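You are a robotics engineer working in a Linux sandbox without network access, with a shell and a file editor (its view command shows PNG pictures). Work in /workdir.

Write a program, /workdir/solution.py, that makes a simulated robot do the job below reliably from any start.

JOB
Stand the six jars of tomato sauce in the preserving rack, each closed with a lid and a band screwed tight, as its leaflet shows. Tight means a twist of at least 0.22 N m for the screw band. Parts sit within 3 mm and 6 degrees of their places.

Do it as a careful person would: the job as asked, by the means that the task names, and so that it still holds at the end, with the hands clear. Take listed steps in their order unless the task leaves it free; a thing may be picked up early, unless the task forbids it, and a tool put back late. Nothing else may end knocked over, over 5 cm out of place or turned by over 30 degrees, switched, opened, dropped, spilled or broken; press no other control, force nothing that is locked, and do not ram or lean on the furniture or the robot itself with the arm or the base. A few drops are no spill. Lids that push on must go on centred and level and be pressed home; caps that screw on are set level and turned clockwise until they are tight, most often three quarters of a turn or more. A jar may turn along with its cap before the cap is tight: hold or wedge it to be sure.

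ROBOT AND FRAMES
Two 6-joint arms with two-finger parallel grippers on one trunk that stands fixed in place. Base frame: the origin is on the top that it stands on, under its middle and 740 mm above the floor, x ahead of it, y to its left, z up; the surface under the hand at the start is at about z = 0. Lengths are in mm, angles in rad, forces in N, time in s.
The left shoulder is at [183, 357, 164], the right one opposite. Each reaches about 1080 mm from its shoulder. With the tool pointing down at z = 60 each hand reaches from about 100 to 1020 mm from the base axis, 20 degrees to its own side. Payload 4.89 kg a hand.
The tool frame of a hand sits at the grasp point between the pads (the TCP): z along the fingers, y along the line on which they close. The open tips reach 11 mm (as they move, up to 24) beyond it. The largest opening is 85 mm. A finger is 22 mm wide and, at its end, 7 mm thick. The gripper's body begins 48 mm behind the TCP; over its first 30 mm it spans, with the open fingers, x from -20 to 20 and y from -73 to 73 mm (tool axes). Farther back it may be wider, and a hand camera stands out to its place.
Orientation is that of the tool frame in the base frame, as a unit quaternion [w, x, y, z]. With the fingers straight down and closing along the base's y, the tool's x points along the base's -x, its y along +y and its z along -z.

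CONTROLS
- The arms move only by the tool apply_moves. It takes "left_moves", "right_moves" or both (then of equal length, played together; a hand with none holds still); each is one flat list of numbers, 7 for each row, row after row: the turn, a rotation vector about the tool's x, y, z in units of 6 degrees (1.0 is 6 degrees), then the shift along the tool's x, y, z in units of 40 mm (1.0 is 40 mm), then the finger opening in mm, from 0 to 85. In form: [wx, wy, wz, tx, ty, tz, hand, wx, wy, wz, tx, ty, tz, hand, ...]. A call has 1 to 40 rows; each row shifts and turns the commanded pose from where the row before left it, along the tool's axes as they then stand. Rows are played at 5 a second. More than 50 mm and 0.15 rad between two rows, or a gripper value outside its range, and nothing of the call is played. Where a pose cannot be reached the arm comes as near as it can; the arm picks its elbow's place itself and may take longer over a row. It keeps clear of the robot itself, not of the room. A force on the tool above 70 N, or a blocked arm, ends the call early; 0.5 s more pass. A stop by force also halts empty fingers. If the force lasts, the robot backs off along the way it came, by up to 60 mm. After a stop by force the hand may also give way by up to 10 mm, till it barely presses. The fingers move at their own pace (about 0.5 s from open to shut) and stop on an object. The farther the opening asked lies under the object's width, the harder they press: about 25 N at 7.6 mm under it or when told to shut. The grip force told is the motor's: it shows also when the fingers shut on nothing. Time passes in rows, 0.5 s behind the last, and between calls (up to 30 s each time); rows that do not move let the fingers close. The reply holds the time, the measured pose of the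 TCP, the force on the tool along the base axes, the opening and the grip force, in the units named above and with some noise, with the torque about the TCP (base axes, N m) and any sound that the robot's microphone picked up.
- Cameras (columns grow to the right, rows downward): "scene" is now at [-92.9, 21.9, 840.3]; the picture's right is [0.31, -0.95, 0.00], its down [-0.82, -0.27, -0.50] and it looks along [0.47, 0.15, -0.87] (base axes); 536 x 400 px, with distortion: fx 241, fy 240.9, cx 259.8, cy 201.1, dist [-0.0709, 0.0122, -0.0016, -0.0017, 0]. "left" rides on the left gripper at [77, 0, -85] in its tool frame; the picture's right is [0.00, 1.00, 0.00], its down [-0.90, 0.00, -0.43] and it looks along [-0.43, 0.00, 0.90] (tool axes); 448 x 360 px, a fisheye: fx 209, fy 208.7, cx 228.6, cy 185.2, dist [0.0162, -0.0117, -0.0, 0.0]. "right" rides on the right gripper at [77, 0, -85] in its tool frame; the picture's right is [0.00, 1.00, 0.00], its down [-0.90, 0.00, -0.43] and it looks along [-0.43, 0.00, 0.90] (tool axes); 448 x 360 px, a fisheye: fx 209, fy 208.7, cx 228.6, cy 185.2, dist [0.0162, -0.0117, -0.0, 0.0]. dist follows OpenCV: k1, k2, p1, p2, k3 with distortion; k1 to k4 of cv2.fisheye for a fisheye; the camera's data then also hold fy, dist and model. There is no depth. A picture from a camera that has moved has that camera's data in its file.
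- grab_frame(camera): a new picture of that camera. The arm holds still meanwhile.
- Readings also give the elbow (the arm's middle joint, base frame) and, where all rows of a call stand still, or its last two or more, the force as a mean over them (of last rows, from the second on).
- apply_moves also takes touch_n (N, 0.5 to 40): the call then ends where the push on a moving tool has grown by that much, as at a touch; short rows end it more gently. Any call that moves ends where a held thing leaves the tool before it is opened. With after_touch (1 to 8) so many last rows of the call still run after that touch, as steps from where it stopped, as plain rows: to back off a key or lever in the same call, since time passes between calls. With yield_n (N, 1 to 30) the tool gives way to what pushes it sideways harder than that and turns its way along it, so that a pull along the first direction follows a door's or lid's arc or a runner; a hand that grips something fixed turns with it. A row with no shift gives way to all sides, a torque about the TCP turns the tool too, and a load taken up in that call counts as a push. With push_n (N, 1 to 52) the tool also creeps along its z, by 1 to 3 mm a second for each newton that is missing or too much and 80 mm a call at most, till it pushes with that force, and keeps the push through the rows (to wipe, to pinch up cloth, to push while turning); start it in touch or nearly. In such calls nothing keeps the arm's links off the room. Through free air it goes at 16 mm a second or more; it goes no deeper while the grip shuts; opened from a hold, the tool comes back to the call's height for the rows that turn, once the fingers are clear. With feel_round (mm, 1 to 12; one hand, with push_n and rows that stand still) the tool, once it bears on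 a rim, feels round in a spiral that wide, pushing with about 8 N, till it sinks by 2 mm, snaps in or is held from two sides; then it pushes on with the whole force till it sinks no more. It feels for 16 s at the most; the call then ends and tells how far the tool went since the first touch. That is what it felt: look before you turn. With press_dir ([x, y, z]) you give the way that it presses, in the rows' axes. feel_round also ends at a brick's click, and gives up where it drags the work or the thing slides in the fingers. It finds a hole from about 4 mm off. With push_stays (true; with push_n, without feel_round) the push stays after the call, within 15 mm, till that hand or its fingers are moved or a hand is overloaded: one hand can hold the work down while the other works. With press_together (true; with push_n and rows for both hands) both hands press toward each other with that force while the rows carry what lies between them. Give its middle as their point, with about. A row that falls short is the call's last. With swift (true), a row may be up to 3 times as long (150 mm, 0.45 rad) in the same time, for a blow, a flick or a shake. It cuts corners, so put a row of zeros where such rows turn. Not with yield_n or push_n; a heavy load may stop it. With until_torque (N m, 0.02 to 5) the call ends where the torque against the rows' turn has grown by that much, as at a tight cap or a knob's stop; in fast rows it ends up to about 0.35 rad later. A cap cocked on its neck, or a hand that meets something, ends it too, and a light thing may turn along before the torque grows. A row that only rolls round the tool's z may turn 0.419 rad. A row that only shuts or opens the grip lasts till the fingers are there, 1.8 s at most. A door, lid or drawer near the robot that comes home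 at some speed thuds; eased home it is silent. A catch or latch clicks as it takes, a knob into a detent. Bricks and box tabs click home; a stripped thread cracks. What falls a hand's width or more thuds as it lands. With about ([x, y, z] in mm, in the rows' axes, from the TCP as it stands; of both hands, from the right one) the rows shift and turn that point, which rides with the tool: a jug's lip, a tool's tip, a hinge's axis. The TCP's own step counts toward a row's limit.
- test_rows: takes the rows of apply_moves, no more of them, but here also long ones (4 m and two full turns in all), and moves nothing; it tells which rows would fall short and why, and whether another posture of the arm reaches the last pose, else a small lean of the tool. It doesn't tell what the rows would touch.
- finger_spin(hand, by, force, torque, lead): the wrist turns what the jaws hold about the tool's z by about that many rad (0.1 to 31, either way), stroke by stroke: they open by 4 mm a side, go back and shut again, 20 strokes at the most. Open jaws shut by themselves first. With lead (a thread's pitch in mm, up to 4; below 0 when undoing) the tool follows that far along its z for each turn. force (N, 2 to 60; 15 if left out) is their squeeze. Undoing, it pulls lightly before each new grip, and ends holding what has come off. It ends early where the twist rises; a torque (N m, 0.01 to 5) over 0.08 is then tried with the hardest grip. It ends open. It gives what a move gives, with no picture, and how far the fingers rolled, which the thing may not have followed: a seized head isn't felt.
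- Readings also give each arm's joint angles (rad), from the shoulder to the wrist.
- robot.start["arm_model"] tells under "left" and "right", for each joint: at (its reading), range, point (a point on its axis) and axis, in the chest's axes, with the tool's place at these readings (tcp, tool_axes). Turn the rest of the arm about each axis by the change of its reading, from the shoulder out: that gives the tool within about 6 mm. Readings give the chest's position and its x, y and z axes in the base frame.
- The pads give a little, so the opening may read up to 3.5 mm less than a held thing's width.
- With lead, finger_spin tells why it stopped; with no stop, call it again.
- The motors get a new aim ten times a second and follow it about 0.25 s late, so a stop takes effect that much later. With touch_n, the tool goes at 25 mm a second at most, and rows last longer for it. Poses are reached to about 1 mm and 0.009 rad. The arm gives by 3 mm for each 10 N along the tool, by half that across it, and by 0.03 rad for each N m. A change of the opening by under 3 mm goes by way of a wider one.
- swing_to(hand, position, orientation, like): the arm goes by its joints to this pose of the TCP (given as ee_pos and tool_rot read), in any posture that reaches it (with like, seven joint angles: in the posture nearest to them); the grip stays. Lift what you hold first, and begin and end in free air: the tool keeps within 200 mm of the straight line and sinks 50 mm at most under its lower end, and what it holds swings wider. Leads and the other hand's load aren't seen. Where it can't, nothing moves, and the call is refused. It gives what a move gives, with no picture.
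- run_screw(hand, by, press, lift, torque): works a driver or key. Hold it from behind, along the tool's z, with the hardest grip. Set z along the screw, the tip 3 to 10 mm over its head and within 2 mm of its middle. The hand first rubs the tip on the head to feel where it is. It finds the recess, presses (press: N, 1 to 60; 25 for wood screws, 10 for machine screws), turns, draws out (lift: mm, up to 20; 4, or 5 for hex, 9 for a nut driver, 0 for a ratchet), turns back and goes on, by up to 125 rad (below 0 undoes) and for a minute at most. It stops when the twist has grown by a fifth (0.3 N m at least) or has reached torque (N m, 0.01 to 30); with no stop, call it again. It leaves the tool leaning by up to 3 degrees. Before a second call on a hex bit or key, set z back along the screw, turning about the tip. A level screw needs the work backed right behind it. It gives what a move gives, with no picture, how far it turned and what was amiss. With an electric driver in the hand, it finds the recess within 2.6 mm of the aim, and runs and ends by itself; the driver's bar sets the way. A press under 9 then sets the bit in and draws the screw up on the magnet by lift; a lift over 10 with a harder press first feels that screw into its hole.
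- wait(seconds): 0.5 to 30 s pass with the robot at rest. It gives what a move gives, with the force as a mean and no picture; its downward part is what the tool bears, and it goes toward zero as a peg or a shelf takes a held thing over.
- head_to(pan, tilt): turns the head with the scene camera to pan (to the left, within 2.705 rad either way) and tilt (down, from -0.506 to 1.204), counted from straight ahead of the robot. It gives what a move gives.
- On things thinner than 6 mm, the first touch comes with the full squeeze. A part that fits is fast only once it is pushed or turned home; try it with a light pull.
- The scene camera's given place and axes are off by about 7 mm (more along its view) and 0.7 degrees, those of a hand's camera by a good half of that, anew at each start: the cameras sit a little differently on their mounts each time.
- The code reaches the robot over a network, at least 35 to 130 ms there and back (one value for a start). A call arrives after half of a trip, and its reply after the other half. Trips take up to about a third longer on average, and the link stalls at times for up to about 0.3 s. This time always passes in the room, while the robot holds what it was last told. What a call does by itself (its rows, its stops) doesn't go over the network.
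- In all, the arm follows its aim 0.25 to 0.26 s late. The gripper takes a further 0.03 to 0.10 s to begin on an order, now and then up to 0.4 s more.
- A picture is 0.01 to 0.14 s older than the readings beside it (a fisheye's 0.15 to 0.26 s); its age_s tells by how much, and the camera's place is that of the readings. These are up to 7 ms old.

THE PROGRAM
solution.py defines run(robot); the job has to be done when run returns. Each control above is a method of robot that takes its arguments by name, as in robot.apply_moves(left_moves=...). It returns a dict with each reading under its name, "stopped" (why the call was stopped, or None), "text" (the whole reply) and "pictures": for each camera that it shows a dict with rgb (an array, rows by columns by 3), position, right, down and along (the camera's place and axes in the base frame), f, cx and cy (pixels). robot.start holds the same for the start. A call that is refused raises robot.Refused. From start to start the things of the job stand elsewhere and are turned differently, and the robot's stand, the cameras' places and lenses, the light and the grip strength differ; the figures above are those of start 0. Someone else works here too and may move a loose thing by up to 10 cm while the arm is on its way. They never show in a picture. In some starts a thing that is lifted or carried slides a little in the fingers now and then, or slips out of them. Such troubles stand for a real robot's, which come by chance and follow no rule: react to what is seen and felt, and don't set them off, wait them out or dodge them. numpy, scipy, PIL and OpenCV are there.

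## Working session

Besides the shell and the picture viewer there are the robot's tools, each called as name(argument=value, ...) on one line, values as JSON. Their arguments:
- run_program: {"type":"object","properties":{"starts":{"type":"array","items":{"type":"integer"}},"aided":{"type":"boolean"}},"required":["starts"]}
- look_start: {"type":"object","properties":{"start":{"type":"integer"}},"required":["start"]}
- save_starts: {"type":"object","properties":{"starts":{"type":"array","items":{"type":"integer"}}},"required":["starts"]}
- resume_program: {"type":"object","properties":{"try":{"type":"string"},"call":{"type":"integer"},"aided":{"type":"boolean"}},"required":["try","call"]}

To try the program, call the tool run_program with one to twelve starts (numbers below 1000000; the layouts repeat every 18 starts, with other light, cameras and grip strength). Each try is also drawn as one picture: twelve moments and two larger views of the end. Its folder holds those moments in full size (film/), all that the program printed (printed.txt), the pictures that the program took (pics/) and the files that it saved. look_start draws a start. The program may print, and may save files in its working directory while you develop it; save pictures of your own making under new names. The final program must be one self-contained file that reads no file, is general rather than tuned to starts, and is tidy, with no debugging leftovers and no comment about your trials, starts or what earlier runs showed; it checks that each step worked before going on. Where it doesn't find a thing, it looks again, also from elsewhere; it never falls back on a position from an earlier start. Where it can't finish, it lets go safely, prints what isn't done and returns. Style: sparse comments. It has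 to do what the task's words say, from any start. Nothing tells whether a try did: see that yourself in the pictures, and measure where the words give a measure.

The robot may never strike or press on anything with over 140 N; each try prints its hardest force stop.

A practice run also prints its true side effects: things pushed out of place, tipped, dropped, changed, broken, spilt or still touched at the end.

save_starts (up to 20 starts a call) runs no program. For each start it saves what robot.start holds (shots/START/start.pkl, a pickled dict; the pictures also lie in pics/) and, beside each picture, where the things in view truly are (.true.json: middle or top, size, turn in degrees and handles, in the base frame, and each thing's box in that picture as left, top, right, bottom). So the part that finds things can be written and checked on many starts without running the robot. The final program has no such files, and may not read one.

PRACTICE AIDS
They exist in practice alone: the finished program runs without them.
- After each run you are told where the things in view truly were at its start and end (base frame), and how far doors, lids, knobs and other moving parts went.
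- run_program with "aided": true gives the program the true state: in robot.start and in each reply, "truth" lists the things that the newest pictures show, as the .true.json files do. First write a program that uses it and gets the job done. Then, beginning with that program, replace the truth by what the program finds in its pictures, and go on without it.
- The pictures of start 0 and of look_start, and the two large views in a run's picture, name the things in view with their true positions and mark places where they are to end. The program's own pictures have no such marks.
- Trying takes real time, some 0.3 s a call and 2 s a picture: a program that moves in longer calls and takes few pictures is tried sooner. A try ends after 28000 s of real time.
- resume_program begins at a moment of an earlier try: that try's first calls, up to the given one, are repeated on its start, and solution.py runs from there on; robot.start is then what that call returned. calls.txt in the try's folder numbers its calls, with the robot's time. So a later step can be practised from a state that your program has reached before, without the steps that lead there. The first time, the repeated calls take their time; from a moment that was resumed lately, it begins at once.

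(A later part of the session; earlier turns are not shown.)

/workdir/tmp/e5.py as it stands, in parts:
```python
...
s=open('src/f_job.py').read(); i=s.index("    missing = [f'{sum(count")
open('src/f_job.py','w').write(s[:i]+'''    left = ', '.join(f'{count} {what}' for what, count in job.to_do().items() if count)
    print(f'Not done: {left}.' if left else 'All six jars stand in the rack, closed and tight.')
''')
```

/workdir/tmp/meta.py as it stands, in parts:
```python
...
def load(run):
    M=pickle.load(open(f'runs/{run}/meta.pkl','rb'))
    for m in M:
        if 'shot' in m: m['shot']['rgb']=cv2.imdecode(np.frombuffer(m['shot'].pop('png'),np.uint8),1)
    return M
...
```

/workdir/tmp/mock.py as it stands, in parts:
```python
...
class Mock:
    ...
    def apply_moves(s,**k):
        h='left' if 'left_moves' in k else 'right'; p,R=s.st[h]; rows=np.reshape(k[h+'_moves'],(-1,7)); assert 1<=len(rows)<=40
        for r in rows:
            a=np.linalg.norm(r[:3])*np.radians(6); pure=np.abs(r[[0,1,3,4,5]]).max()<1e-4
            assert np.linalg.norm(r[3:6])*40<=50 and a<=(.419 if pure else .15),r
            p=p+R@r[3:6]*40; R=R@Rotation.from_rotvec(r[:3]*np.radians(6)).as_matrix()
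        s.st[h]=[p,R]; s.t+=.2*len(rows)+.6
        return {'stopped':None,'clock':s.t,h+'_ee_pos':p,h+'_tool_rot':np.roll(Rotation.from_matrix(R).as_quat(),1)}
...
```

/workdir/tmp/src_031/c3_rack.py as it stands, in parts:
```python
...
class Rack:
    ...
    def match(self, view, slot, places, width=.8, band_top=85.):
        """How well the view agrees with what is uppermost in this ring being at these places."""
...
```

run_program(starts=[73,74,75,76,77,78,79,80,81])

```text
start 73: the program ran to its end; ended at 1032 s after 789 calls; force stops 0; side effects: none; picture: runs/031_start73/film.png
truly, at the start (base frame, mm): preserving rack middle [187.0, 215.0, 52.0], turned 35.0 degrees; sauce jar middle [275.0, 440.0, 35.0], turned -90.0 degrees; jar lid middle [381.0, 239.0, 8.0], turned -155.0 degrees; sauce jar middle [323.0, 559.0, 35.0], turned -32.0 degrees; jar lid middle [399.0, -145.0, 8.0], turned -96.0 degrees; sauce jar middle [407.0, 97.0, 35.0], turned 10.0 degrees; jar lid middle [499.0, 106.0, 8.0], turned -156.0 degrees; sauce jar middle [231.0, 606.0, 35.0], turned 178.0 degrees; jar lid middle [281.0, 5.0, 8.0], turned -54.0 degrees; sauce jar middle [224.0, 520.0, 35.0], turned -114.0 degrees; jar lid middle [501.0, 246.0, 8.0], turned 6.0 degrees; sauce jar middle [619.0, 557.0, 35.0], turned -8.0 degrees; jar lid middle [405.0, 19.0, 8.0], turned -38.0 degrees; screw band middle [411.0, 341.0, 11.0], turned 154.0 degrees; screw band middle [371.0, 668.0, 11.0], turned -47.0 degrees; screw band middle [519.0, 545.0, 11.0], turned -123.0 degrees
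truly, at the end (base frame, mm): preserving rack middle [190.0, 217.0, 52.0], turned 35.0 degrees; sauce jar middle [182.0, 284.0, 39.0], turned 162.0 degrees; jar lid middle [251.0, 189.0, 75.0], turned 151.0 degrees; sauce jar middle [251.0, 189.0, 39.0], turned -161.0 degrees; jar lid middle [126.0, 244.0, 75.0], turned 47.0 degrees; sauce jar middle [244.0, 256.0, 39.0], turned -71.0 degrees; jar lid middle [182.0, 284.0, 75.0], turned -115.0 degrees; sauce jar middle [134.0, 178.0, 39.0], turned -138.0 degrees; jar lid middle [195.0, 151.0, 75.0], turned 112.0 degrees; sauce jar middle [127.0, 244.0, 39.0], turned -1.0 degrees; jar lid middle [244.0, 256.0, 75.0], turned -42.0 degrees; sauce jar middle [195.0, 150.0, 39.0], turned 55.0 degrees; jar lid middle [135.0, 178.0, 75.0], turned -160.0 degrees; screw band middle [127.0, 244.0, 74.0], turned 155.0 degrees; screw band middle [251.0, 189.0, 74.0], turned 57.0 degrees; screw band middle [182.0, 284.0, 74.0], turned 120.0 degrees
The band in ring 1 is tight at 0.33 N m.
The band in ring 5 is tight at 0.30 N m.
The band in ring 2 is tight at 0.28 N m.
The band in ring 6 is tight at 0.26 N m.
The band in ring 4 is tight at 0.29 N m.
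The band in ring 3 is tight at 0.30 N m.
All six jars stand in the rack, closed and tight.

start 74: the program ran to its end; ended at 1311 s after 1021 calls; force stops 1, the hardest at 70 N; side effects: none; picture: runs/031_start74/film.png
truly, at the start (base frame, mm): preserving rack middle [310.0, -51.0, 52.0], turned 12.0 degrees; sauce jar middle [272.0, 111.0, 35.0], turned -92.0 degrees; jar lid middle [474.0, -142.0, 8.0], turned 25.0 degrees; sauce jar middle [433.0, 140.0, 35.0], turned 2.0 degrees; jar lid middle [64.0, -153.0, 8.0], turned 156.0 degrees; sauce jar middle [522.0, 324.0, 35.0], turned -176.0 degrees; jar lid middle [346.0, -256.0, 8.0], turned 79.0 degrees; sauce jar middle [317.0, 202.0, 35.0], turned 1.0 degrees; jar lid middle [291.0, -423.0, 8.0], turned -107.0 degrees; sauce jar middle [126.0, 152.0, 35.0], turned -26.0 degrees; jar lid middle [231.0, -220.0, 8.0], turned 51.0 degrees; sauce jar middle [495.0, -57.0, 35.0], turned 2.0 degrees; jar lid middle [475.0, -279.0, 8.0], turned -145.0 degrees; screw band middle [223.0, 301.0, 11.0], turned -57.0 degrees; screw band middle [432.0, 383.0, 11.0], turned 9.0 degrees; screw band middle [465.0, 226.0, 11.0], turned 30.0 degrees
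truly, at the end (base frame, mm): preserving rack middle [312.0, -49.0, 52.0], turned 12.0 degrees; sauce jar middle [331.0, 16.0, 39.0], turned 58.0 degrees; jar lid middle [474.0, -13.0, 72.0], turned 124.0 degrees; sauce jar middle [246.0, -64.0, 39.0], turned 106.0 degrees; jar lid middle [267.0, 0.0, 76.0], turned 140.0 degrees; sauce jar middle [473.0, -13.0, 35.0], turned -105.0 degrees; jar lid middle [357.0, -101.0, 75.0], turned -160.0 degrees; sauce jar middle [266.0, 0.0, 39.0], turned 22.0 degrees; jar lid middle [246.0, -65.0, 75.0], turned 147.0 degrees; sauce jar middle [291.0, -113.0, 39.0], turned -129.0 degrees; jar lid middle [291.0, -114.0, 75.0], turned -145.0 degrees; sauce jar middle [358.0, -101.0, 39.0], turned 45.0 degrees; jar lid middle [331.0, 16.0, 75.0], turned 79.0 degrees; screw band middle [246.0, -64.0, 74.0], turned 71.0 degrees; screw band middle [266.0, 0.0, 74.0], turned 161.0 degrees; screw band middle [331.0, 16.0, 74.0], turned 104.0 degrees
The band in ring 2 is tight at 0.27 N m.
The band in ring 6 is tight at 0.27 N m.
The band in ring 5 is tight at 0.29 N m.
The band in ring 3 is tight at 0.32 N m.
The band in ring 4 is tight at 0.30 N m.
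the band does not go into its place; looking again
a band is no longer where it was; looking again
no loose band is to be seen; looking again
no loose band is to be seen; looking again
no loose band is to be seen; looking again
no loose band is to be seen; looking again
no loose band is to be seen; looking again
Giving up: no further step succeeds
Not done: 1 bands to put on, 1 bands to tighten.

start 75: the program ran to its end; ended at 1127 s after 851 calls; force stops 1, the hardest at 70 N; side effects: none; picture: runs/031_start75/film.png
truly, at the start (base frame, mm): preserving rack middle [305.0, -11.0, 52.0], turned -100.0 degrees; sauce jar middle [144.0, 168.0, 35.0], turned 156.0 degrees; jar lid middle [76.0, -97.0, 8.0], turned 150.0 degrees; sauce jar middle [68.0, 298.0, 35.0], turned 46.0 degrees; jar lid middle [278.0, -182.0, 8.0], turned -116.0 degrees; sauce jar middle [435.0, 444.0, 35.0], turned -115.0 degrees; jar lid middle [368.0, -167.0, 8.0], turned -84.0 degrees; sauce jar middle [155.0, 285.0, 35.0], turned -17.0 degrees; jar lid middle [78.0, -204.0, 8.0], turned 165.0 degrees; sauce jar middle [414.0, 179.0, 35.0], turned 8.0 degrees; jar lid middle [271.0, -364.0, 8.0], turned -54.0 degrees; sauce jar middle [444.0, 265.0, 35.0], turned -174.0 degrees; jar lid middle [358.0, -241.0, 8.0], turned -105.0 degrees; screw band middle [270.0, 419.0, 11.0], turned -149.0 degrees; screw band middle [309.0, 222.0, 11.0], turned -176.0 degrees; screw band middle [533.0, 281.0, 11.0], turned 132.0 degrees
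truly, at the end (base frame, mm): preserving rack middle [306.0, -10.0, 52.0], turned -100.0 degrees; sauce jar middle [253.0, 35.0, 39.0], turned -83.0 degrees; jar lid middle [253.0, 35.0, 75.0], turned 29.0 degrees; sauce jar middle [244.0, -33.0, 39.0], turned 85.0 degrees; jar lid middle [294.0, -76.0, 75.0], turned 119.0 degrees; sauce jar middle [295.0, -76.0, 39.0], turned 60.0 degrees; jar lid middle [360.0, -55.0, 75.0], turned -89.0 degrees; sauce jar middle [360.0, -55.0, 39.0], turned -82.0 degrees; jar lid middle [243.0, -34.0, 75.0], turned 150.0 degrees; sauce jar middle [370.0, 11.0, 39.0], turned -79.0 degrees; jar lid middle [319.0, 57.0, 75.0], turned -119.0 degrees; sauce jar middle [319.0, 57.0, 39.0], turned 137.0 degrees; jar lid middle [370.0, 12.0, 75.0], turned -142.0 degrees; screw band middle [244.0, -33.0, 74.0], turned -147.0 degrees; screw band middle [370.0, 11.0, 74.0], turned -101.0 degrees; screw band middle [319.0, 57.0, 74.0], turned 96.0 degrees
a jar is no longer between the fingers; looking again
The band in ring 1 is tight at 0.29 N m.
The band in ring 5 is tight at 0.30 N m.
The band in ring 2 is tight at 0.26 N m.
The band in ring 3 is tight at 0.30 N m.
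The band in ring 6 is tight at 0.29 N m.
The band in ring 4 is tight at 0.27 N m.
All six jars stand in the rack, closed and tight.

start 76: the program ran to its end; ended at 1048 s after 796 calls; force stops 0; side effects: none; picture: runs/031_start76/film.png
truly, at the start (base frame, mm): preserving rack middle [272.0, 79.0, 52.0], turned -95.0 degrees; sauce jar middle [216.0, 250.0, 35.0], turned -67.0 degrees; jar lid middle [469.0, -209.0, 8.0], turned -90.0 degrees; sauce jar middle [346.0, 256.0, 35.0], turned -59.0 degrees; jar lid middle [233.0, -76.0, 8.0], turned -55.0 degrees; sauce jar middle [428.0, 223.0, 35.0], turned 3.0 degrees; jar lid middle [308.0, -74.0, 8.0], turned 108.0 degrees; sauce jar middle [310.0, 386.0, 35.0], turned -173.0 degrees; jar lid middle [127.0, -200.0, 8.0], turned 149.0 degrees; sauce jar middle [504.0, 383.0, 35.0], turned 103.0 degrees; jar lid middle [296.0, -270.0, 8.0], turned 111.0 degrees; sauce jar middle [422.0, 338.0, 35.0], turned -77.0 degrees; jar lid middle [420.0, -91.0, 8.0], turned 154.0 degrees; screw band middle [213.0, 434.0, 11.0], turned 104.0 degrees; screw band middle [106.0, 278.0, 11.0], turned 102.0 degrees; screw band middle [340.0, 510.0, 11.0], turned -39.0 degrees
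truly, at the end (base frame, mm): preserving rack middle [274.0, 80.0, 52.0], turned -96.0 degrees; sauce jar middle [220.0, 121.0, 39.0], turned -109.0 degrees; jar lid middle [336.0, 107.0, 75.0], turned -5.0 degrees; sauce jar middle [281.0, 148.0, 39.0], turned -106.0 degrees; jar lid middle [211.0, 51.0, 75.0], turned 115.0 degrees; sauce jar middle [336.0, 107.0, 39.0], turned -31.0 degrees; jar lid middle [268.0, 14.0, 75.0], turned -43.0 degrees; sauce jar middle [212.0, 51.0, 39.0], turned -47.0 degrees; jar lid middle [280.0, 148.0, 75.0], turned 75.0 degrees; sauce jar middle [267.0, 14.0, 39.0], turned -3.0 degrees; jar lid middle [220.0, 121.0, 75.0], turned -6.0 degrees; sauce jar middle [329.0, 39.0, 39.0], turned 86.0 degrees; jar lid middle [329.0, 40.0, 75.0], turned 63.0 degrees; screw band middle [220.0, 121.0, 74.0], turned -6.0 degrees; screw band middle [336.0, 107.0, 74.0], turned 2.0 degrees; screw band middle [281.0, 148.0, 74.0], turned 87.0 degrees
The band in ring 6 is tight at 0.27 N m.
The band in ring 4 is tight at 0.29 N m.
The band in ring 2 is tight at 0.29 N m.
The band in ring 5 is tight at 0.27 N m.
The band in ring 3 is tight at 0.29 N m.
The band in ring 1 is tight at 0.33 N m.
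All six jars stand in the rack, closed and tight.

start 77: the program ran to its end; ended at 1098 s after 810 calls; force stops 0; side effects: none; picture: runs/031_start77/film.png
truly, at the start (base frame, mm): preserving rack middle [376.0, 443.0, 52.0], turned -86.0 degrees; sauce jar middle [188.0, 532.0, 35.0], turned -80.0 degrees; jar lid middle [78.0, 253.0, 8.0], turned 29.0 degrees; sauce jar middle [298.0, 625.0, 35.0], turned -125.0 degrees; jar lid middle [317.0, 295.0, 8.0], turned -97.0 degrees; sauce jar middle [545.0, 742.0, 35.0], turned 115.0 degrees; jar lid middle [433.0, 215.0, 8.0], turned -7.0 degrees; sauce jar middle [130.0, 710.0, 35.0], turned -162.0 degrees; jar lid middle [261.0, 220.0, 8.0], turned -106.0 degrees; sauce jar middle [259.0, 789.0, 35.0], turned -164.0 degrees; jar lid middle [269.0, 107.0, 8.0], turned 137.0 degrees; sauce jar middle [395.0, 599.0, 35.0], turned -168.0 degrees; jar lid middle [112.0, 85.0, 8.0], turned -2.0 degrees; screw band middle [265.0, 892.0, 11.0], turned 57.0 degrees; screw band middle [390.0, 921.0, 11.0], turned 104.0 degrees; screw band middle [475.0, 829.0, 11.0], turned -161.0 degrees
truly, at the end (base frame, mm): preserving rack middle [378.0, 444.0, 52.0], turned -87.0 degrees; sauce jar middle [382.0, 377.0, 39.0], turned 2.0 degrees; jar lid middle [434.0, 480.0, 75.0], turned 32.0 degrees; sauce jar middle [434.0, 480.0, 39.0], turned 33.0 degrees; jar lid middle [383.0, 377.0, 75.0], turned -42.0 degrees; sauce jar middle [437.0, 413.0, 39.0], turned 165.0 degrees; jar lid middle [437.0, 413.0, 75.0], turned -129.0 degrees; sauce jar middle [316.0, 474.0, 39.0], turned 87.0 degrees; jar lid middle [320.0, 405.0, 75.0], turned -57.0 degrees; sauce jar middle [320.0, 406.0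, 39.0], turned -101.0 degrees; jar lid middle [316.0, 475.0, 75.0], turned 131.0 degrees; sauce jar middle [374.0, 511.0, 39.0], turned -27.0 degrees; jar lid middle [373.0, 511.0, 75.0], turned -148.0 degrees; screw band middle [437.0, 413.0, 74.0], turned 91.0 degrees; screw band middle [434.0, 480.0, 74.0], turned -136.0 degrees; screw band middle [374.0, 511.0, 74.0], turned 165.0 degrees
The band in ring 6 is tight at 0.28 N m.
The band in ring 3 is tight at 0.27 N m.
The band in ring 2 is tight at 0.26 N m.
The band in ring 1 is tight at 0.26 N m.
The band in ring 5 is tight at 0.26 N m.
The band in ring 4 is tight at 0.25 N m.
All six jars stand in the rack, closed and tight.

start 78: the program ran to its end; ended at 1106 s after 841 calls; force stops 0; side effects: none; picture: runs/031_start78/film.png
truly, at the start (base frame, mm): preserving rack middle [383.0, -65.0, 52.0], turned -94.0 degrees; sauce jar middle [345.0, 209.0, 35.0], turned 89.0 degrees; jar lid middle [91.0, -135.0, 8.0], turned -121.0 degrees; sauce jar middle [259.0, 87.0, 35.0], turned -5.0 degrees; jar lid middle [527.0, -386.0, 8.0], turned -69.0 degrees; sauce jar middle [135.0, 238.0, 35.0], turned 139.0 degrees; jar lid middle [400.0, -217.0, 8.0], turned -102.0 degrees; sauce jar middle [141.0, 138.0, 35.0], turned -83.0 degrees; jar lid middle [147.0, -240.0, 8.0], turned -30.0 degrees; sauce jar middle [438.0, 276.0, 35.0], turned 93.0 degrees; jar lid middle [454.0, -293.0, 8.0], turned -21.0 degrees; sauce jar middle [443.0, 120.0, 35.0], turned 68.0 degrees; jar lid middle [352.0, -368.0, 8.0], turned -133.0 degrees; screw band middle [246.0, 385.0, 11.0], turned -88.0 degrees; screw band middle [227.0, 208.0, 11.0], turned 7.0 degrees; screw band middle [586.0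, 299.0, 11.0], turned -124.0 degrees
truly, at the end (base frame, mm): preserving rack middle [384.0, -66.0, 52.0], turned -94.0 degrees; sauce jar middle [444.0, -37.0, 39.0], turned -109.0 degrees; jar lid middle [327.0, -29.0, 75.0], turned 53.0 degrees; sauce jar middle [327.0, -29.0, 39.0], turned -84.0 degrees; jar lid middle [445.0, -36.0, 75.0], turned -132.0 degrees; sauce jar middle [324.0, -97.0, 39.0], turned -61.0 degrees; jar lid middle [379.0, -135.0, 75.0], turned -158.0 degrees; sauce jar middle [440.0, -104.0, 39.0], turned 43.0 degrees; jar lid middle [389.0, 4.0, 75.0], turned -169.0 degrees; sauce jar middle [378.0, -134.0, 39.0], turned -157.0 degrees; jar lid middle [440.0, -105.0, 75.0], turned -49.0 degrees; sauce jar middle [388.0, 3.0, 39.0], turned -40.0 degrees; jar lid middle [324.0, -96.0, 75.0], turned 55.0 degrees; screw band middle [444.0, -37.0, 74.0], turned -168.0 degrees; screw band middle [327.0, -29.0, 74.0], turned 72.0 degrees; screw band middle [378.0, -134.0, 74.0], turned -51.0 degrees
a jar is no longer between the fingers; looking again
The band in ring 6 is tight at 0.29 N m.
The band in ring 3 is tight at 0.30 N m.
The band in ring 5 is tight at 0.27 N m.
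The band in ring 4 is tight at 0.32 N m.
The band in ring 1 is tight at 0.26 N m.
The band in ring 2 is tight at 0.28 N m.
All six jars stand in the rack, closed and tight.

start 79: the program ran to its end; ended at 1051 s after 782 calls; force stops 0; side effects: none; picture: runs/031_start79/film.png
truly, at the start (base frame, mm): preserving rack middle [304.0, 143.0, 52.0], turned -81.0 degrees; sauce jar middle [358.0, 313.0, 35.0], turned -107.0 degrees; jar lid middle [314.0, -211.0, 8.0], turned -15.0 degrees; sauce jar middle [106.0, 221.0, 35.0], turned 22.0 degrees; jar lid middle [259.0, -127.0, 8.0], turned -147.0 degrees; sauce jar middle [445.0, 388.0, 35.0], turned -118.0 degrees; jar lid middle [120.0, 39.0, 8.0], turned 92.0 degrees; sauce jar middle [442.0, 598.0, 35.0], turned -5.0 degrees; jar lid middle [302.0, -49.0, 8.0], turned -4.0 degrees; sauce jar middle [240.0, 588.0, 35.0], turned 58.0 degrees; jar lid middle [352.0, -114.0, 8.0], turned 94.0 degrees; sauce jar middle [494.0, 513.0, 35.0], turned 177.0 degrees; jar lid middle [445.0, -29.0, 8.0], turned 163.0 degrees; screw band middle [346.0, 401.0, 11.0], turned 130.0 degrees; screw band middle [350.0, 501.0, 11.0], turned -69.0 degrees; screw band middle [199.0, 400.0, 11.0], turned 103.0 degrees
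truly, at the end (base frame, mm): preserving rack middle [306.0, 142.0, 52.0], turned -81.0 degrees; sauce jar middle [359.0, 183.0, 39.0], turned 88.0 degrees; jar lid middle [242.0, 167.0, 75.0], turned 67.0 degrees; sauce jar middle [254.0, 100.0, 39.0], turned -168.0 degrees; jar lid middle [253.0, 99.0, 75.0], turned -8.0 degrees; sauce jar middle [368.0, 117.0, 39.0], turned 70.0 degrees; jar lid middle [296.0, 208.0, 75.0], turned 46.0 degrees; sauce jar middle [296.0, 209.0, 39.0], turned -111.0 degrees; jar lid middle [316.0, 76.0, 75.0], turned -170.0 degrees; sauce jar middle [242.0, 167.0, 39.0], turned 36.0 degrees; jar lid middle [360.0, 183.0, 75.0], turned 49.0 degrees; sauce jar middle [316.0, 76.0, 39.0], turned -3.0 degrees; jar lid middle [368.0, 116.0, 75.0], turned 37.0 degrees; screw band middle [296.0, 209.0, 74.0], turned -91.0 degrees; screw band middle [242.0, 167.0, 74.0], turned 126.0 degrees; screw band middle [359.0, 183.0, 74.0], turned -115.0 degrees
The band in ring 1 is tight at 0.26 N m.
The band in ring 5 is tight at 0.30 N m.
The band in ring 3 is tight at 0.26 N m.
The band in ring 4 is tight at 0.30 N m.
The band in ring 6 is tight at 0.27 N m.
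The band in ring 2 is tight at 0.25 N m.
All six jars stand in the rack, closed and tight.

start 80: the program ran to its end; ended at 1021 s after 781 calls; force stops 0; side effects: none; picture: runs/031_start80/film.png
truly, at the start (base frame, mm): preserving rack middle [224.0, 170.0, 52.0], turned 23.0 degrees; sauce jar middle [444.0, 313.0, 35.0], turned -23.0 degrees; jar lid middle [277.0, -4.0, 8.0], turned -79.0 degrees; sauce jar middle [392.0, 495.0, 35.0], turned 178.0 degrees; jar lid middle [351.0, -8.0, 8.0], turned 93.0 degrees; sauce jar middle [198.0, 369.0, 35.0], turned 39.0 degrees; jar lid middle [178.0, -202.0, 8.0], turned 16.0 degrees; sauce jar middle [453.0, 174.0, 35.0], turned 59.0 degrees; jar lid middle [267.0, -121.0, 8.0], turned -64.0 degrees; sauce jar middle [347.0, 397.0, 35.0], turned 61.0 degrees; jar lid middle [327.0, -222.0, 8.0], turned 112.0 degrees; sauce jar middle [530.0, 401.0, 35.0], turned -89.0 degrees; jar lid middle [617.0, -158.0, 8.0], turned -167.0 degrees; screw band middle [584.0, 531.0, 11.0], turned 44.0 degrees; screw band middle [186.0, 587.0, 11.0], turned -125.0 degrees; screw band middle [478.0, 584.0, 11.0], turned 148.0 degrees
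truly, at the end (base frame, mm): preserving rack middle [226.0, 170.0, 52.0], turned 23.0 degrees; sauce jar middle [235.0, 238.0, 39.0], turned -71.0 degrees; jar lid middle [281.0, 128.0, 75.0], turned 73.0 degrees; sauce jar middle [163.0, 145.0, 39.0], turned -116.0 degrees; jar lid middle [287.0, 198.0, 75.0], turned -29.0 degrees; sauce jar middle [172.0, 212.0, 39.0], turned 55.0 degrees; jar lid middle [171.0, 213.0, 75.0], turned 12.0 degrees; sauce jar middle [288.0, 198.0, 39.0], turned -47.0 degrees; jar lid middle [216.0, 101.0, 75.0], turned -15.0 degrees; sauce jar middle [281.0, 128.0, 39.0], turned 153.0 degrees; jar lid middle [163.0, 145.0, 75.0], turned 105.0 degrees; sauce jar middle [217.0, 101.0, 39.0], turned 98.0 degrees; jar lid middle [234.0, 239.0, 75.0], turned 128.0 degrees; screw band middle [172.0, 212.0, 74.0], turned 154.0 degrees; screw band middle [163.0, 145.0, 74.0], turned -112.0 degrees; screw band middle [288.0, 198.0, 74.0], turned -147.0 degrees
The band in ring 6 is tight at 0.27 N m.
The band in ring 5 is tight at 0.24 N m.
The band in ring 2 is tight at 0.32 N m.
The band in ring 1 is tight at 0.27 N m.
The band in ring 3 is tight at 0.24 N m.
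The band in ring 4 is tight at 0.27 N m.
All six jars stand in the rack, closed and tight.

start 81: the program ran to its end; ended at 1003 s after 782 calls; force stops 0; side effects: none; picture: runs/031_start81/film.png
truly, at the start (base frame, mm): preserving rack middle [335.0, 36.0, 52.0], turned -95.0 degrees; sauce jar middle [371.0, 474.0, 35.0], turned 111.0 degrees; jar lid middle [315.0, -155.0, 8.0], turned 87.0 degrees; sauce jar middle [312.0, 236.0, 35.0], turned -1.0 degrees; jar lid middle [169.0, 4.0, 8.0], turned 174.0 degrees; sauce jar middle [454.0, 190.0, 35.0], turned -88.0 degrees; jar lid middle [147.0, -69.0, 8.0], turned 73.0 degrees; sauce jar middle [129.0, 262.0, 35.0], turned -81.0 degrees; jar lid middle [269.0, -296.0, 8.0], turned 152.0 degrees; sauce jar middle [590.0, 370.0, 35.0], turned -59.0 degrees; jar lid middle [207.0, -175.0, 8.0], turned 65.0 degrees; sauce jar middle [426.0, 285.0, 35.0], turned -142.0 degrees; jar lid middle [393.0, -189.0, 8.0], turned 93.0 degrees; screw band middle [232.0, 454.0, 11.0], turned 84.0 degrees; screw band middle [214.0, 357.0, 11.0], turned -31.0 degrees; screw band middle [335.0, 389.0, 11.0], turned -92.0 degrees
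truly, at the end (base frame, mm): preserving rack middle [338.0, 36.0, 52.0], turned -95.0 degrees; sauce jar middle [331.0, -30.0, 39.0], turned -92.0 degrees; jar lid middle [331.0, -31.0, 75.0], turned -70.0 degrees; sauce jar middle [342.0, 105.0, 39.0], turned -83.0 degrees; jar lid middle [274.0, 9.0, 75.0], turned 53.0 degrees; sauce jar middle [400.0, 63.0, 39.0], turned -160.0 degrees; jar lid middle [281.0, 76.0, 75.0], turned 119.0 degrees; sauce jar middle [275.0, 8.0, 39.0], turned 99.0 degrees; jar lid middle [343.0, 105.0, 75.0], turned -154.0 degrees; sauce jar middle [393.0, -2.0, 39.0], turned -72.0 degrees; jar lid middle [400.0, 63.0, 75.0], turned 97.0 degrees; sauce jar middle [281.0, 75.0, 39.0], turned -157.0 degrees; jar lid middle [393.0, -2.0, 75.0], turned 40.0 degrees; screw band middle [400.0, 63.0, 74.0], turned -89.0 degrees; screw band middle [281.0, 75.0, 74.0], turned -67.0 degrees; screw band middle [342.0, 105.0, 74.0], turned 21.0 degrees
The band in ring 6 is tight at 0.27 N m.
The band in ring 5 is tight at 0.28 N m.
The band in ring 2 is tight at 0.29 N m.
The band in ring 4 is tight at 0.30 N m.
The band in ring 3 is tight at 0.28 N m.
The band in ring 1 is tight at 0.27 N m.
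All six jars stand in the rack, closed and tight.
```

View /workdir/runs/031_start74/film.png

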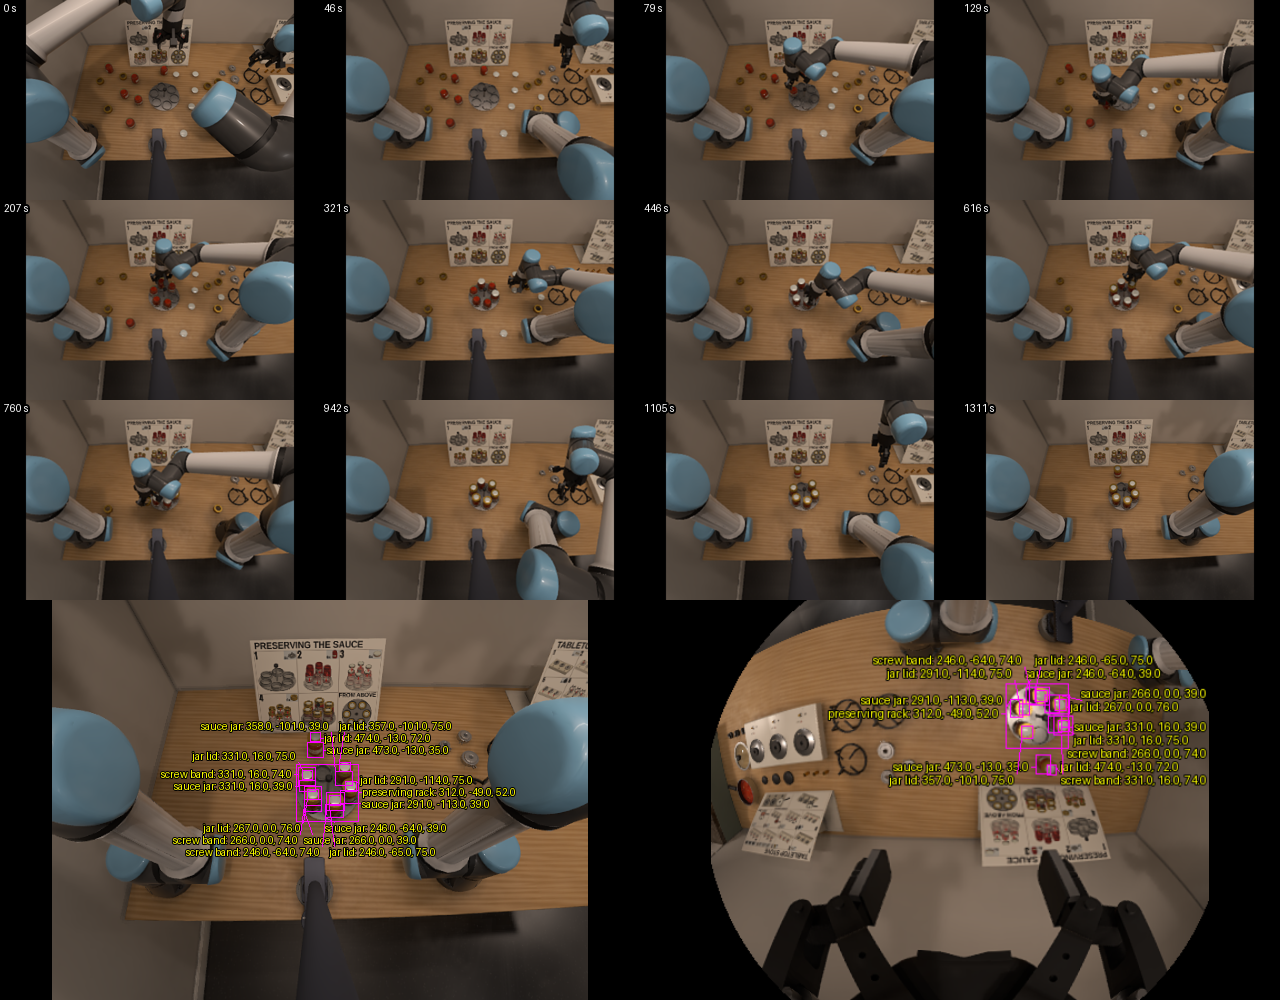

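```bash
cd /workdir; ls runs/031_start74 runs/031_start74/pics | head -30; ls runs/031_start74/pics | wc -l; grep -n grab_frame runs/031_start74/calls.txt | tail -62 | head -16;  awk '$1>755 && $1<800' runs/031_start74/calls.txt | tr '\n' ';'
```

```text
runs/031_start74:
calls.txt
film
film.png
pics
printed.txt
solution.py

runs/031_start74/pics:
000_left.json
000_left.png
000_right.json
000_right.png
000_scene.json
000_scene.png
007_left.json
007_left.png
012_left.json
012_left.png
016_left.json
016_left.png
022_left.json
022_left.png
027_right.json
027_right.png
031_right.json
031_right.png
036_right.json
036_right.png
041_right.json
282
752:752 977.1 s grab_frame
763:763 990.2 s grab_frame
780:780 1014.6 s grab_frame
784:784 1018.6 s grab_frame
788:788 1024.0 s grab_frame
792:792 1028.2 s grab_frame
796:796 1034.3 s grab_frame
801:801 1039.8 s grab_frame
805:805 1043.8 s grab_frame
809:809 1048.8 s grab_frame
813:813 1054.2 s grab_frame
817:817 1059.7 s grab_frame
822:822 1066.5 s grab_frame
826:826 1070.4 s grab_frame
830:830 1076.1 s grab_frame
834:834 1080.2 s grab_frame
756 981.4 s apply_moves;757 982.4 s apply_moves;758 983.4 s apply_moves;759 984.8 s apply_moves;760 984.9 s test_rows;761 989.1 s apply_moves;762 990.1 s apply_moves;763 990.2 s grab_frame;764 990.4 s test_rows;765 992.2 s apply_moves;766 993.4 s apply_moves;767 994.4 s apply_moves;768 995.7 s apply_moves;769 997.9 s apply_moves;770 999.1 s apply_moves;771 999.8 s test_rows;772 1004.0 s apply_moves;773 1005.0 s apply_moves;774 1006.3 s apply_moves;775 1008.0 s apply_moves;776 1009.4 s apply_moves;777 1009.6 s test_rows;778 1013.5 s apply_moves;779 1014.5 s apply_moves;780 1014.6 s grab_frame;781 1014.7 s test_rows;782 1017.6 s apply_moves;783 1018.5 s apply_moves;784 1018.6 s grab_frame;785 1018.8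 s test_rows;786 1023.0 s apply_moves;787 1023.9 s apply_moves;788 1024.0 s grab_frame;789 1024.1 s test_rows;790 1027.1 s apply_moves;791 1028.1 s apply_moves;792 1028.2 s grab_frame;793 1028.3 s test_rows;794 1033.3 s apply_moves;795 1034.2 s apply_moves;796 1034.3 s grab_frame;797 1034.5 s test_rows;798 1037.8 s apply_moves;799 1038.8 s apply_moves;
```

```bash
cd /workdir && awk '$1>672 && $1<730' runs/031_start74/calls.txt | sed 's/ s apply_moves//' | tr '\n' ';'; ls runs/031_start74/pics | grep png | tr '\n' ' ' | tail -c 1500; cat src/x_base.py src/x_exp.py
```

```text
673 861.7 s grab_frame;674 863.1;675 864.1;676 865.1;677 866.0;678 867.0;679 868.4;680 868.6 s test_rows;681 871.6;682 872.6;683 872.7 s grab_frame;684 872.9 s test_rows;685 874.7;686 875.9;687 876.9;688 877.8;689 878.8;690 880.7;691 883.8;692 885.5;693 887.1;694 888.3;695 891.3;696 892.3;697 892.4 s grab_frame;698 893.6;699 894.5;700 895.5;701 896.5;702 898.2;703 903.0;704 904.4;705 905.5;706 909.3;707 910.3;708 910.4 s grab_frame;709 911.6;710 912.6;711 913.5;712 914.5;713 915.8;714 917.4;715 919.0;716 920.5;717 922.1;718 923.7;719 925.3;720 926.9;721 928.4;722 930.1;723 931.5;724 932.9;725 934.2 s test_rows;726 941.8;727 942.8;728 942.9 s grab_frame;729 943.0 s test_rows;ng 1066_right.png 1070_right.png 1075_right.png 1079_right.png 1083_right.png 113_right.png 119_right.png 132_right.png 146_right.png 151_right.png 164_right.png 179_right.png 184_right.png 195_right.png 210_right.png 215_right.png 225_right.png 239_right.png 244_right.png 256_right.png 271_right.png 276_right.png 288_right.png 303_right.png 309_right.png 318_right.png 335_right.png 340_right.png 350_right.png 366_right.png 371_right.png 382_right.png 398_right.png 404_right.png 414_right.png 431_right.png 436_right.png 446_right.png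 459_right.png 469_right.png 497_right.png 502_right.png 512_right.png 526_right.png 538_right.png 548_right.png 567_right.png 573_right.png 581_right.png 596_right.png 606_right.png 620_right.png 641_right.png 646_right.png 656_right.png 670_right.png 680_right.png 702_right.png 707_right.png 724_right.png 729_right.png 739_right.png 754_right.png 765_right.png 786_right.png 791_right.png 805_right.png 810_right.png 821_right.png 839_left.png 843_left.png 847_left.png 851_left.png 855_left.png 860_right.png 864_right.png 869_right.png 873_right.png 877_right.png 882_left.png 886_left.png 890_left.png 894_left.png 898_left.png 903_right.png 907_right.png 911_right.png 916_right.png 920_right.png 924_left.png 928_left.png 932_left.png 936_left.png 940_left.png 944_right.png 948_right.png 952_right.png 956_right.png 960_right.png 965_left.png 969_left.png 973_left.png 977_left.png 981_left.png 985_right.png 989_right.png 993_right.png 997_right.png 
def make_job(robot, walls=(840, 790)):
    spy = Spy(robot); spy.start = dict(robot.start)
    spy.start.setdefault('arm_model', {'left': {'point': [[60, 420, 0]]}, 'right': {'point': [[60, -420, 0]]}})
    job = Job(spy); job.room.left_wall, job.room.back_wall = walls
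    job.room.set_heights(np.where(level_grid(Room.X, Room.Y)[..., 0] > 420, 240., 110.))
    for arm in job.driver.arms: arm.opening = float(np.clip(job.driver.read(arm, 'opening'), 0, 85))
    return job
def run(robot):
    try: experiment(robot)
    except Exception: print(traceback.format_exc()[-900:])
    finally: pickle.dump(DEV['meta'], open('meta.pkl', 'wb'))
def experiment(robot):
    job = make_job(robot); L, R = job.driver.arms; d = job.driver; L.opening = 28.
    here = L.pose.copy(); inward = np.array([367, 250.]) - here[:2]; inward /= np.hypot(*inward)
    def show(tag):
        tq = [d.read(L, 'ft_torque')[2]]; r = job.robot.grab_frame(camera='left'); T = r['truth']
        near = lambda n: min([t for t in T if n in t['name']] + [dict(centre=[9999, 0], yaw=0)], key=lambda t: apart(t['centre'], here))
        b, j, k = near('band'), near('sauce'), near('rack')
        note(tag, 'tq %.2f' % tq[0], d.read(L, 'ft_force').round(), 'tcp', (d.read(L, 'ee_pos') - here[:3]).round(1), 'rel', wrap(b['yaw'] - j['yaw'], 360), 'band', b['centre'][:2], 'tilt', j.get('tilt'), 'rack', k['centre'][:2], k['yaw'])
    def step(push, turn, side=0):
        relieved = L.pose + np.r_[SIDE_GIVE * (d.read(L, 'ft_force')[:2] + side * inward), 0, 0, 0]
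        s = d.play(L, np.linspace(relieved, relieved - [0, 0, 0, turn, 0], 5), push_n=push); show('%d/%d%s' % (push, side, ' STOP' if s else ''))
        return s
    for p in (18, 35, 52): step(p, 0)
    for _ in range(5): step(52, .3)
    for side in (8, 13, 18):
        for _ in range(5):
            if step(52, .25, side): return
```

```bash
cd /workdir && awk '$1>724 && $1<785' runs/031_start74/calls.txt | sed 's/ s apply_moves//' | tr '\n' ';'; echo; grep -c grab_frame runs/031_start74/calls.txt; python3 - <<'E'
import glob,json,re
L=[l.split() for l in open('/workdir/runs/031_start74/calls.txt') if 'grab_frame' in l]
P=sorted([f for f in glob.glob('/workdir/runs/031_start74/pics/*.json') if not f.split('/')[-1].startswith('000')],key=lambda f:int(f.split('/')[-1].split('_')[0]))
for l,p in zip(L,P):
    if 720<int(l[0])<840:
        j=json.load(open(p)); print(l[0],l[1],p.split('/')[-1],[round(v) for v in j['position']])
E
```

```text
725 934.2 s test_rows;726 941.8;727 942.8;728 942.9 s grab_frame;729 943.0 s test_rows;730 944.8;731 946.5;732 947.5;733 947.6 s grab_frame;734 949.0;735 950.0;736 951.0;737 951.9;738 953.3;739 953.9 s test_rows;740 961.9;741 965.0;742 965.9;743 968.1;744 968.3 s test_rows;745 971.7;746 972.7;747 972.7 s grab_frame;748 972.9 s test_rows;749 974.2;750 976.0;751 977.0;752 977.1 s grab_frame;753 978.5;754 979.5;755 980.4;756 981.4;757 982.4;758 983.4;759 984.8;760 984.9 s test_rows;761 989.1;762 990.1;763 990.2 s grab_frame;764 990.4 s test_rows;765 992.2;766 993.4;767 994.4;768 995.7;769 997.9;770 999.1;771 999.8 s test_rows;772 1004.0;773 1005.0;774 1006.3;775 1008.0;776 1009.4;777 1009.6 s test_rows;778 1013.5;779 1014.5;780 1014.6 s grab_frame;781 1014.7 s test_rows;782 1017.6;783 1018.5;784 1018.6 s grab_frame;
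138
728 942.9 786_right.json [290, -383, 288]
733 947.6 791_right.json [307, -328, 97]
747 972.7 805_right.json [245, -230, 220]
752 977.1 810_right.json [193, -259, 141]
763 990.2 821_right.json [413, 40, 213]
780 1014.6 839_left.json [282, 289, 762]
784 1018.6 843_left.json [533, 407, 443]
788 1024.0 847_left.json [298, 252, 441]
792 1028.2 851_left.json [535, -81, 441]
796 1034.3 855_left.json [277, 49, 443]
801 1039.8 860_right.json [284, -286, 766]
805 1043.8 864_right.json [494, -351, 445]
809 1048.8 869_right.json [286, -147, 445]
813 1054.2 873_right.json [316, -444, 444]
817 1059.7 877_right.json [485, 7, 222]
822 1066.5 882_left.json [284, 287, 764]
826 1070.4 886_left.json [542, 353, 440]
830 1076.1 890_left.json [302, 271, 443]
834 1080.2 894_left.json [567, -77, 440]
838 1086.4 898_left.json [228, 81, 442]
```

```bash
cd /workdir && cat > solution.py <<'E'
def run(robot):
    print(robot.start['text'][:900])
    r = robot.grab_frame(camera='right')
    print([(t['name'], t['centre']) for t in r['truth'] if abs(t['centre'][0] - 378) < 25 and abs(t['centre'][1] + 35) < 25])
    print(robot.wait(seconds=1)['right_ft_force'])
E
```

```text
(no output)
```

resume_program(try="031_start74", call=769, aided=true)

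```text
start 74: the program ran to its end; ended at 1000 s after 2 calls; force stops 1, the hardest at 70 N; side effects: cn band3 is still touched; picture: runs/032_start74/film.png
truly, at the start (base frame, mm): preserving rack middle [310.0, -51.0, 52.0], turned 12.0 degrees; sauce jar middle [272.0, 111.0, 35.0], turned -92.0 degrees; jar lid middle [474.0, -142.0, 8.0], turned 25.0 degrees; sauce jar middle [433.0, 140.0, 35.0], turned 2.0 degrees; jar lid middle [64.0, -153.0, 8.0], turned 156.0 degrees; sauce jar middle [522.0, 324.0, 35.0], turned -176.0 degrees; jar lid middle [346.0, -256.0, 8.0], turned 79.0 degrees; sauce jar middle [317.0, 202.0, 35.0], turned 1.0 degrees; jar lid middle [291.0, -423.0, 8.0], turned -107.0 degrees; sauce jar middle [126.0, 152.0, 35.0], turned -26.0 degrees; jar lid middle [231.0, -220.0, 8.0], turned 51.0 degrees; sauce jar middle [495.0, -57.0, 35.0], turned 2.0 degrees; jar lid middle [475.0, -279.0, 8.0], turned -145.0 degrees; screw band middle [223.0, 301.0, 11.0], turned -57.0 degrees; screw band middle [432.0, 383.0, 11.0], turned 9.0 degrees; screw band middle [465.0, 226.0, 11.0], turned 30.0 degrees
truly, at the end (base frame, mm): preserving rack middle [312.0, -49.0, 52.0], turned 12.0 degrees; sauce jar middle [331.0, 16.0, 39.0], turned 58.0 degrees; jar lid middle [379.0, -32.0, 76.0], turned 22.0 degrees; sauce jar middle [246.0, -64.0, 39.0], turned 106.0 degrees; jar lid middle [267.0, 0.0, 76.0], turned 140.0 degrees; sauce jar middle [379.0, -33.0, 39.0], turned 151.0 degrees; jar lid middle [357.0, -101.0, 75.0], turned -160.0 degrees; sauce jar middle [266.0, 0.0, 39.0], turned 22.0 degrees; jar lid middle [246.0, -65.0, 75.0], turned 147.0 degrees; sauce jar middle [291.0, -113.0, 39.0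], turned -129.0 degrees; jar lid middle [291.0, -114.0, 75.0], turned -145.0 degrees; sauce jar middle [358.0, -101.0, 39.0], turned 45.0 degrees; jar lid middle [331.0, 16.0, 75.0], turned 79.0 degrees; screw band middle [246.0, -64.0, 74.0], turned 71.0 degrees; screw band middle [266.0, 0.0, 74.0], turned 161.0 degrees; screw band middle [331.0, 16.0, 74.0], turned 104.0 degrees
clock: 997.9
left_ee_pos: [358.6, 288.3, 679.4]
left_tool_rot: [0.002, 0.001, 1.0, -0.001]
left_ft_force: [0.1, -0.1, -0.2]
left_ft_torque: [0.0, 0.02, 0.03]
left_opening: 85.4
left_finger_force: 0.1
left_joint angles: [-0.009, -0.028, 0.0, 0.588, 0.564, 1.569, -0.01]
left_elbow: [47.1, 413.0, 588.9]
right_ee_pos: [379.2, -32.9, 92.5]
right_tool_rot: [0.002, 0.519, 0.855, 0.001]
right_ft_force: [-1.0, -2.7, 7.7]
right_ft_torque: [0.04, 0.02, 0.0]
right_opening: 50.9
right_finger_force: 23.9
right_joint angles: [0.611, 0.187, 0.0, 2.066, 2.257, 1.573, 1.702]
right_elbow: [120.6, -369.3, 581.2]
right joints allow a turn about the tool's z of: [1.222, -4.712]
chest position: [-0.0, -0.1, 163.9]
chest axes: [[1.0, 0.0, 0.0001], [0.0, 1.0, 0.0], [-0.0001, 0.0, 1.0]]
head pan, tilt: [-0.028, 1.147]
stops so far: 1, the hardest at 70 N
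[('jar lid', [379.0, -32.0, 76.0]), ('sauce jar', [379.0, -33.0, 39.0])]
[-0.7, -1.8, 7.4]
```

```bash
cd /workdir && cat > solution.py <<'E'
def run(robot):
    for dz in (0, 4, 4, 4, -12):
        if dz: r = robot.apply_moves(right_moves=[0, 0, 0, 0, 0, -dz / 40, 38, 0, 0, 0, 0, 0, 0, 38])
        W = [robot.wait(seconds=s) for s in (1, 1, 2, 2)]
        r = robot.grab_frame(camera='right')
        print(dz, W[0]['right_ee_pos'], [w['right_ft_force'][2] for w in W], [w['left_ft_force'][2] for w in W], [t['centre'][2] for t in r['truth'] if abs(t['centre'][0] - 378) < 25 and abs(t['centre'][1] + 35) < 25])
E
grep -h " felt " runs/0[23]*/log.txt | cut -d' ' -f4- | sed -E 's/[0-9.-]+/N/g' | sort | uniq -c | sort -rn | cut -c1-420 | head
```

```text
     11 felt None ((N N N))
      5 felt stopped in row N (right hand): it sank and bears again, or is held from two sides; the commanded pose is now the measured one ((N N N) (N N N))
      5 felt stopped in row N (left hand): it sank and bears again, or is held from two sides; the commanded pose is now the measured one ((N N N))
      4 felt stopped in row N (right hand): it sank and bears again, or is held from two sides; the commanded pose is now the measured one ((N N N))
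      2 felt None ((N N N) (N N N))
      1 felt stopped in row N (left hand): it sank and bears again, or is held from two sides; the commanded pose is now the measured one ((N N N) (N N N))
```

resume_program(try="031_start74", call=769, aided=true)

```text
start 74: the program ran to its end; ended at 1044 s after 29 calls; force stops 0; side effects: cn band3 is still touched; picture: runs/033_start74/film.png
truly, at the start (base frame, mm): preserving rack middle [310.0, -51.0, 52.0], turned 12.0 degrees; sauce jar middle [272.0, 111.0, 35.0], turned -92.0 degrees; jar lid middle [474.0, -142.0, 8.0], turned 25.0 degrees; sauce jar middle [433.0, 140.0, 35.0], turned 2.0 degrees; jar lid middle [64.0, -153.0, 8.0], turned 156.0 degrees; sauce jar middle [522.0, 324.0, 35.0], turned -176.0 degrees; jar lid middle [346.0, -256.0, 8.0], turned 79.0 degrees; sauce jar middle [317.0, 202.0, 35.0], turned 1.0 degrees; jar lid middle [291.0, -423.0, 8.0], turned -107.0 degrees; sauce jar middle [126.0, 152.0, 35.0], turned -26.0 degrees; jar lid middle [231.0, -220.0, 8.0], turned 51.0 degrees; sauce jar middle [495.0, -57.0, 35.0], turned 2.0 degrees; jar lid middle [475.0, -279.0, 8.0], turned -145.0 degrees; screw band middle [223.0, 301.0, 11.0], turned -57.0 degrees; screw band middle [432.0, 383.0, 11.0], turned 9.0 degrees; screw band middle [465.0, 226.0, 11.0], turned 30.0 degrees
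truly, at the end (base frame, mm): preserving rack middle [312.0, -49.0, 52.0], turned 12.0 degrees; sauce jar middle [331.0, 16.0, 39.0], turned 58.0 degrees; jar lid middle [379.0, -33.0, 76.0], turned 22.0 degrees; sauce jar middle [246.0, -64.0, 39.0], turned 106.0 degrees; jar lid middle [267.0, 0.0, 76.0], turned 140.0 degrees; sauce jar middle [379.0, -33.0, 39.0], turned 152.0 degrees; jar lid middle [357.0, -101.0, 75.0], turned -160.0 degrees; sauce jar middle [266.0, 0.0, 39.0], turned 22.0 degrees; jar lid middle [246.0, -65.0, 75.0], turned 147.0 degrees; sauce jar middle [291.0, -113.0, 39.0], turned -129.0 degrees; jar lid middle [291.0, -114.0, 75.0], turned -145.0 degrees; sauce jar middle [358.0, -101.0, 39.0], turned 45.0 degrees; jar lid middle [331.0, 16.0, 75.0], turned 79.0 degrees; screw band middle [246.0, -64.0, 74.0], turned 71.0 degrees; screw band middle [266.0, 0.0, 74.0], turned 161.0 degrees; screw band middle [331.0, 16.0, 74.0], turned 104.0 degrees
0 [379.3, -32.9, 92.5] [6.8, 6.4, 7.1, 5.5] [0.0, 0.4, -0.1, -0.5] [76.0, 39.0]
4 [379.2, -32.8, 93.8] [-1.7, -2.5, -2.6, -2.6] [0.1, -0.1, -0.7, 0.4] [77.0, 41.0]
4 [379.1, -33.0, 98.8] [-2.8, -3.0, -2.6, -2.1] [0.5, -0.4, -0.6, 0.1] [82.0, 46.0]
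4 [379.2, -33.0, 101.8] [-2.7, -2.1, -2.4, -2.5] [-0.2, -0.1, -0.3, -0.5] [85.0, 49.0]
-12 [379.2, -33.3, 92.2] [2.2, 2.8, 2.5, 2.8] [0.3, -0.2, 0.5, -0.2] [76.0, 39.0]
```

```bash
cd /workdir && cat > tmp/q2.py <<'E'
import glob,re
from collections import defaultdict
out=defaultdict(list)
for f in sorted(glob.glob('runs/*/log.txt')):
    if int(f[5:8])<18: continue
    L=[l for l in open(f) if re.match(r'\d+ c',l)]; seq=[]
    for l in L:
        w=l.split()
        if w[3]=='pick': kind=w[4]
        if w[3]=='took': force=w[5]
        if w[3]=='seat': seq=[]
        if w[3]=='touch':
            v=re.findall(r'\[([^\]]*)\]',l); seq.append((float(v[-2].split()[2]), float(v[-1].split()[2]), w[4]=='None'))
        if w[3]=='felt': seq.append('F' if 'sank' in l else 'f')
        if w[3]=='lowered':
            if len(seq)>1:
                z0=seq[-1][0]-float(w[4])
                out[kind].append(force+'N:'+'>'.join(s if isinstance(s,str) else '%.0f%s'%(s[0]-z0,'(%.0f)'%s[1] if s[2] else '') for s in seq))
            seq=[]
for k,v in out.items(): print(k,len(v),*sorted(v,key=lambda s:float(s.split('N')[0])))
E
python3 tmp/q2.py
```

```text
jar 26 24.4N:13>f>0 24.8N:14>f>0 24.9N:14>f>-0 25.4N:15>14>F>-0 25.4N:13>1 25.7N:14>0 26N:14>0 27.4N:13>f>1 28.2N:13>-0 28.4N:14>0 29.4N:14>-0 29.9N:13>0 30N:14>0 30.1N:13>0 30.3N:14>0 32.5N:14>1 33.7N:13>-0 34.7N:14>F>0 35N:13>f>0 38.6N:13>0 39.9N:14>-0 40N:17>4 40.1N:13>f>-0 40.5N:13>f>-0 40.6N:14>f>0 41.2N:14>14
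lid 24 22N:6>3 24N:6>6>F>0 24.7N:6>F>-0 25.3N:6>F>-0 25.6N:6>6>F>-0 25.8N:6>5>F>-0 25.9N:5>1 27.5N:6>6>F>-0 27.5N:6>-0 28.9N:4>f>4 28.9N:6>F>0 29.5N:6>F>0 29.7N:4>4>f>5 29.9N:6>4>f>-0 33.8N:6>6>F>0 35.5N:6>0 35.7N:5>4 35.8N:6>6>F>-0 38.8N:4>4>f>5 39.6N:6>-0 39.7N:6>6>F>0 39.9N:6>F>0 39.9N:6>6>F>-0 41.2N:4>3
band 9 22.8N:13>-5(9) 23.7N:80>76>-0 25.8N:12>2 25.9N:13>-5 28.5N:7>f>-1 31.4N:13>-0 35.9N:13>3 36N:13>1 39.7N:13>1
```

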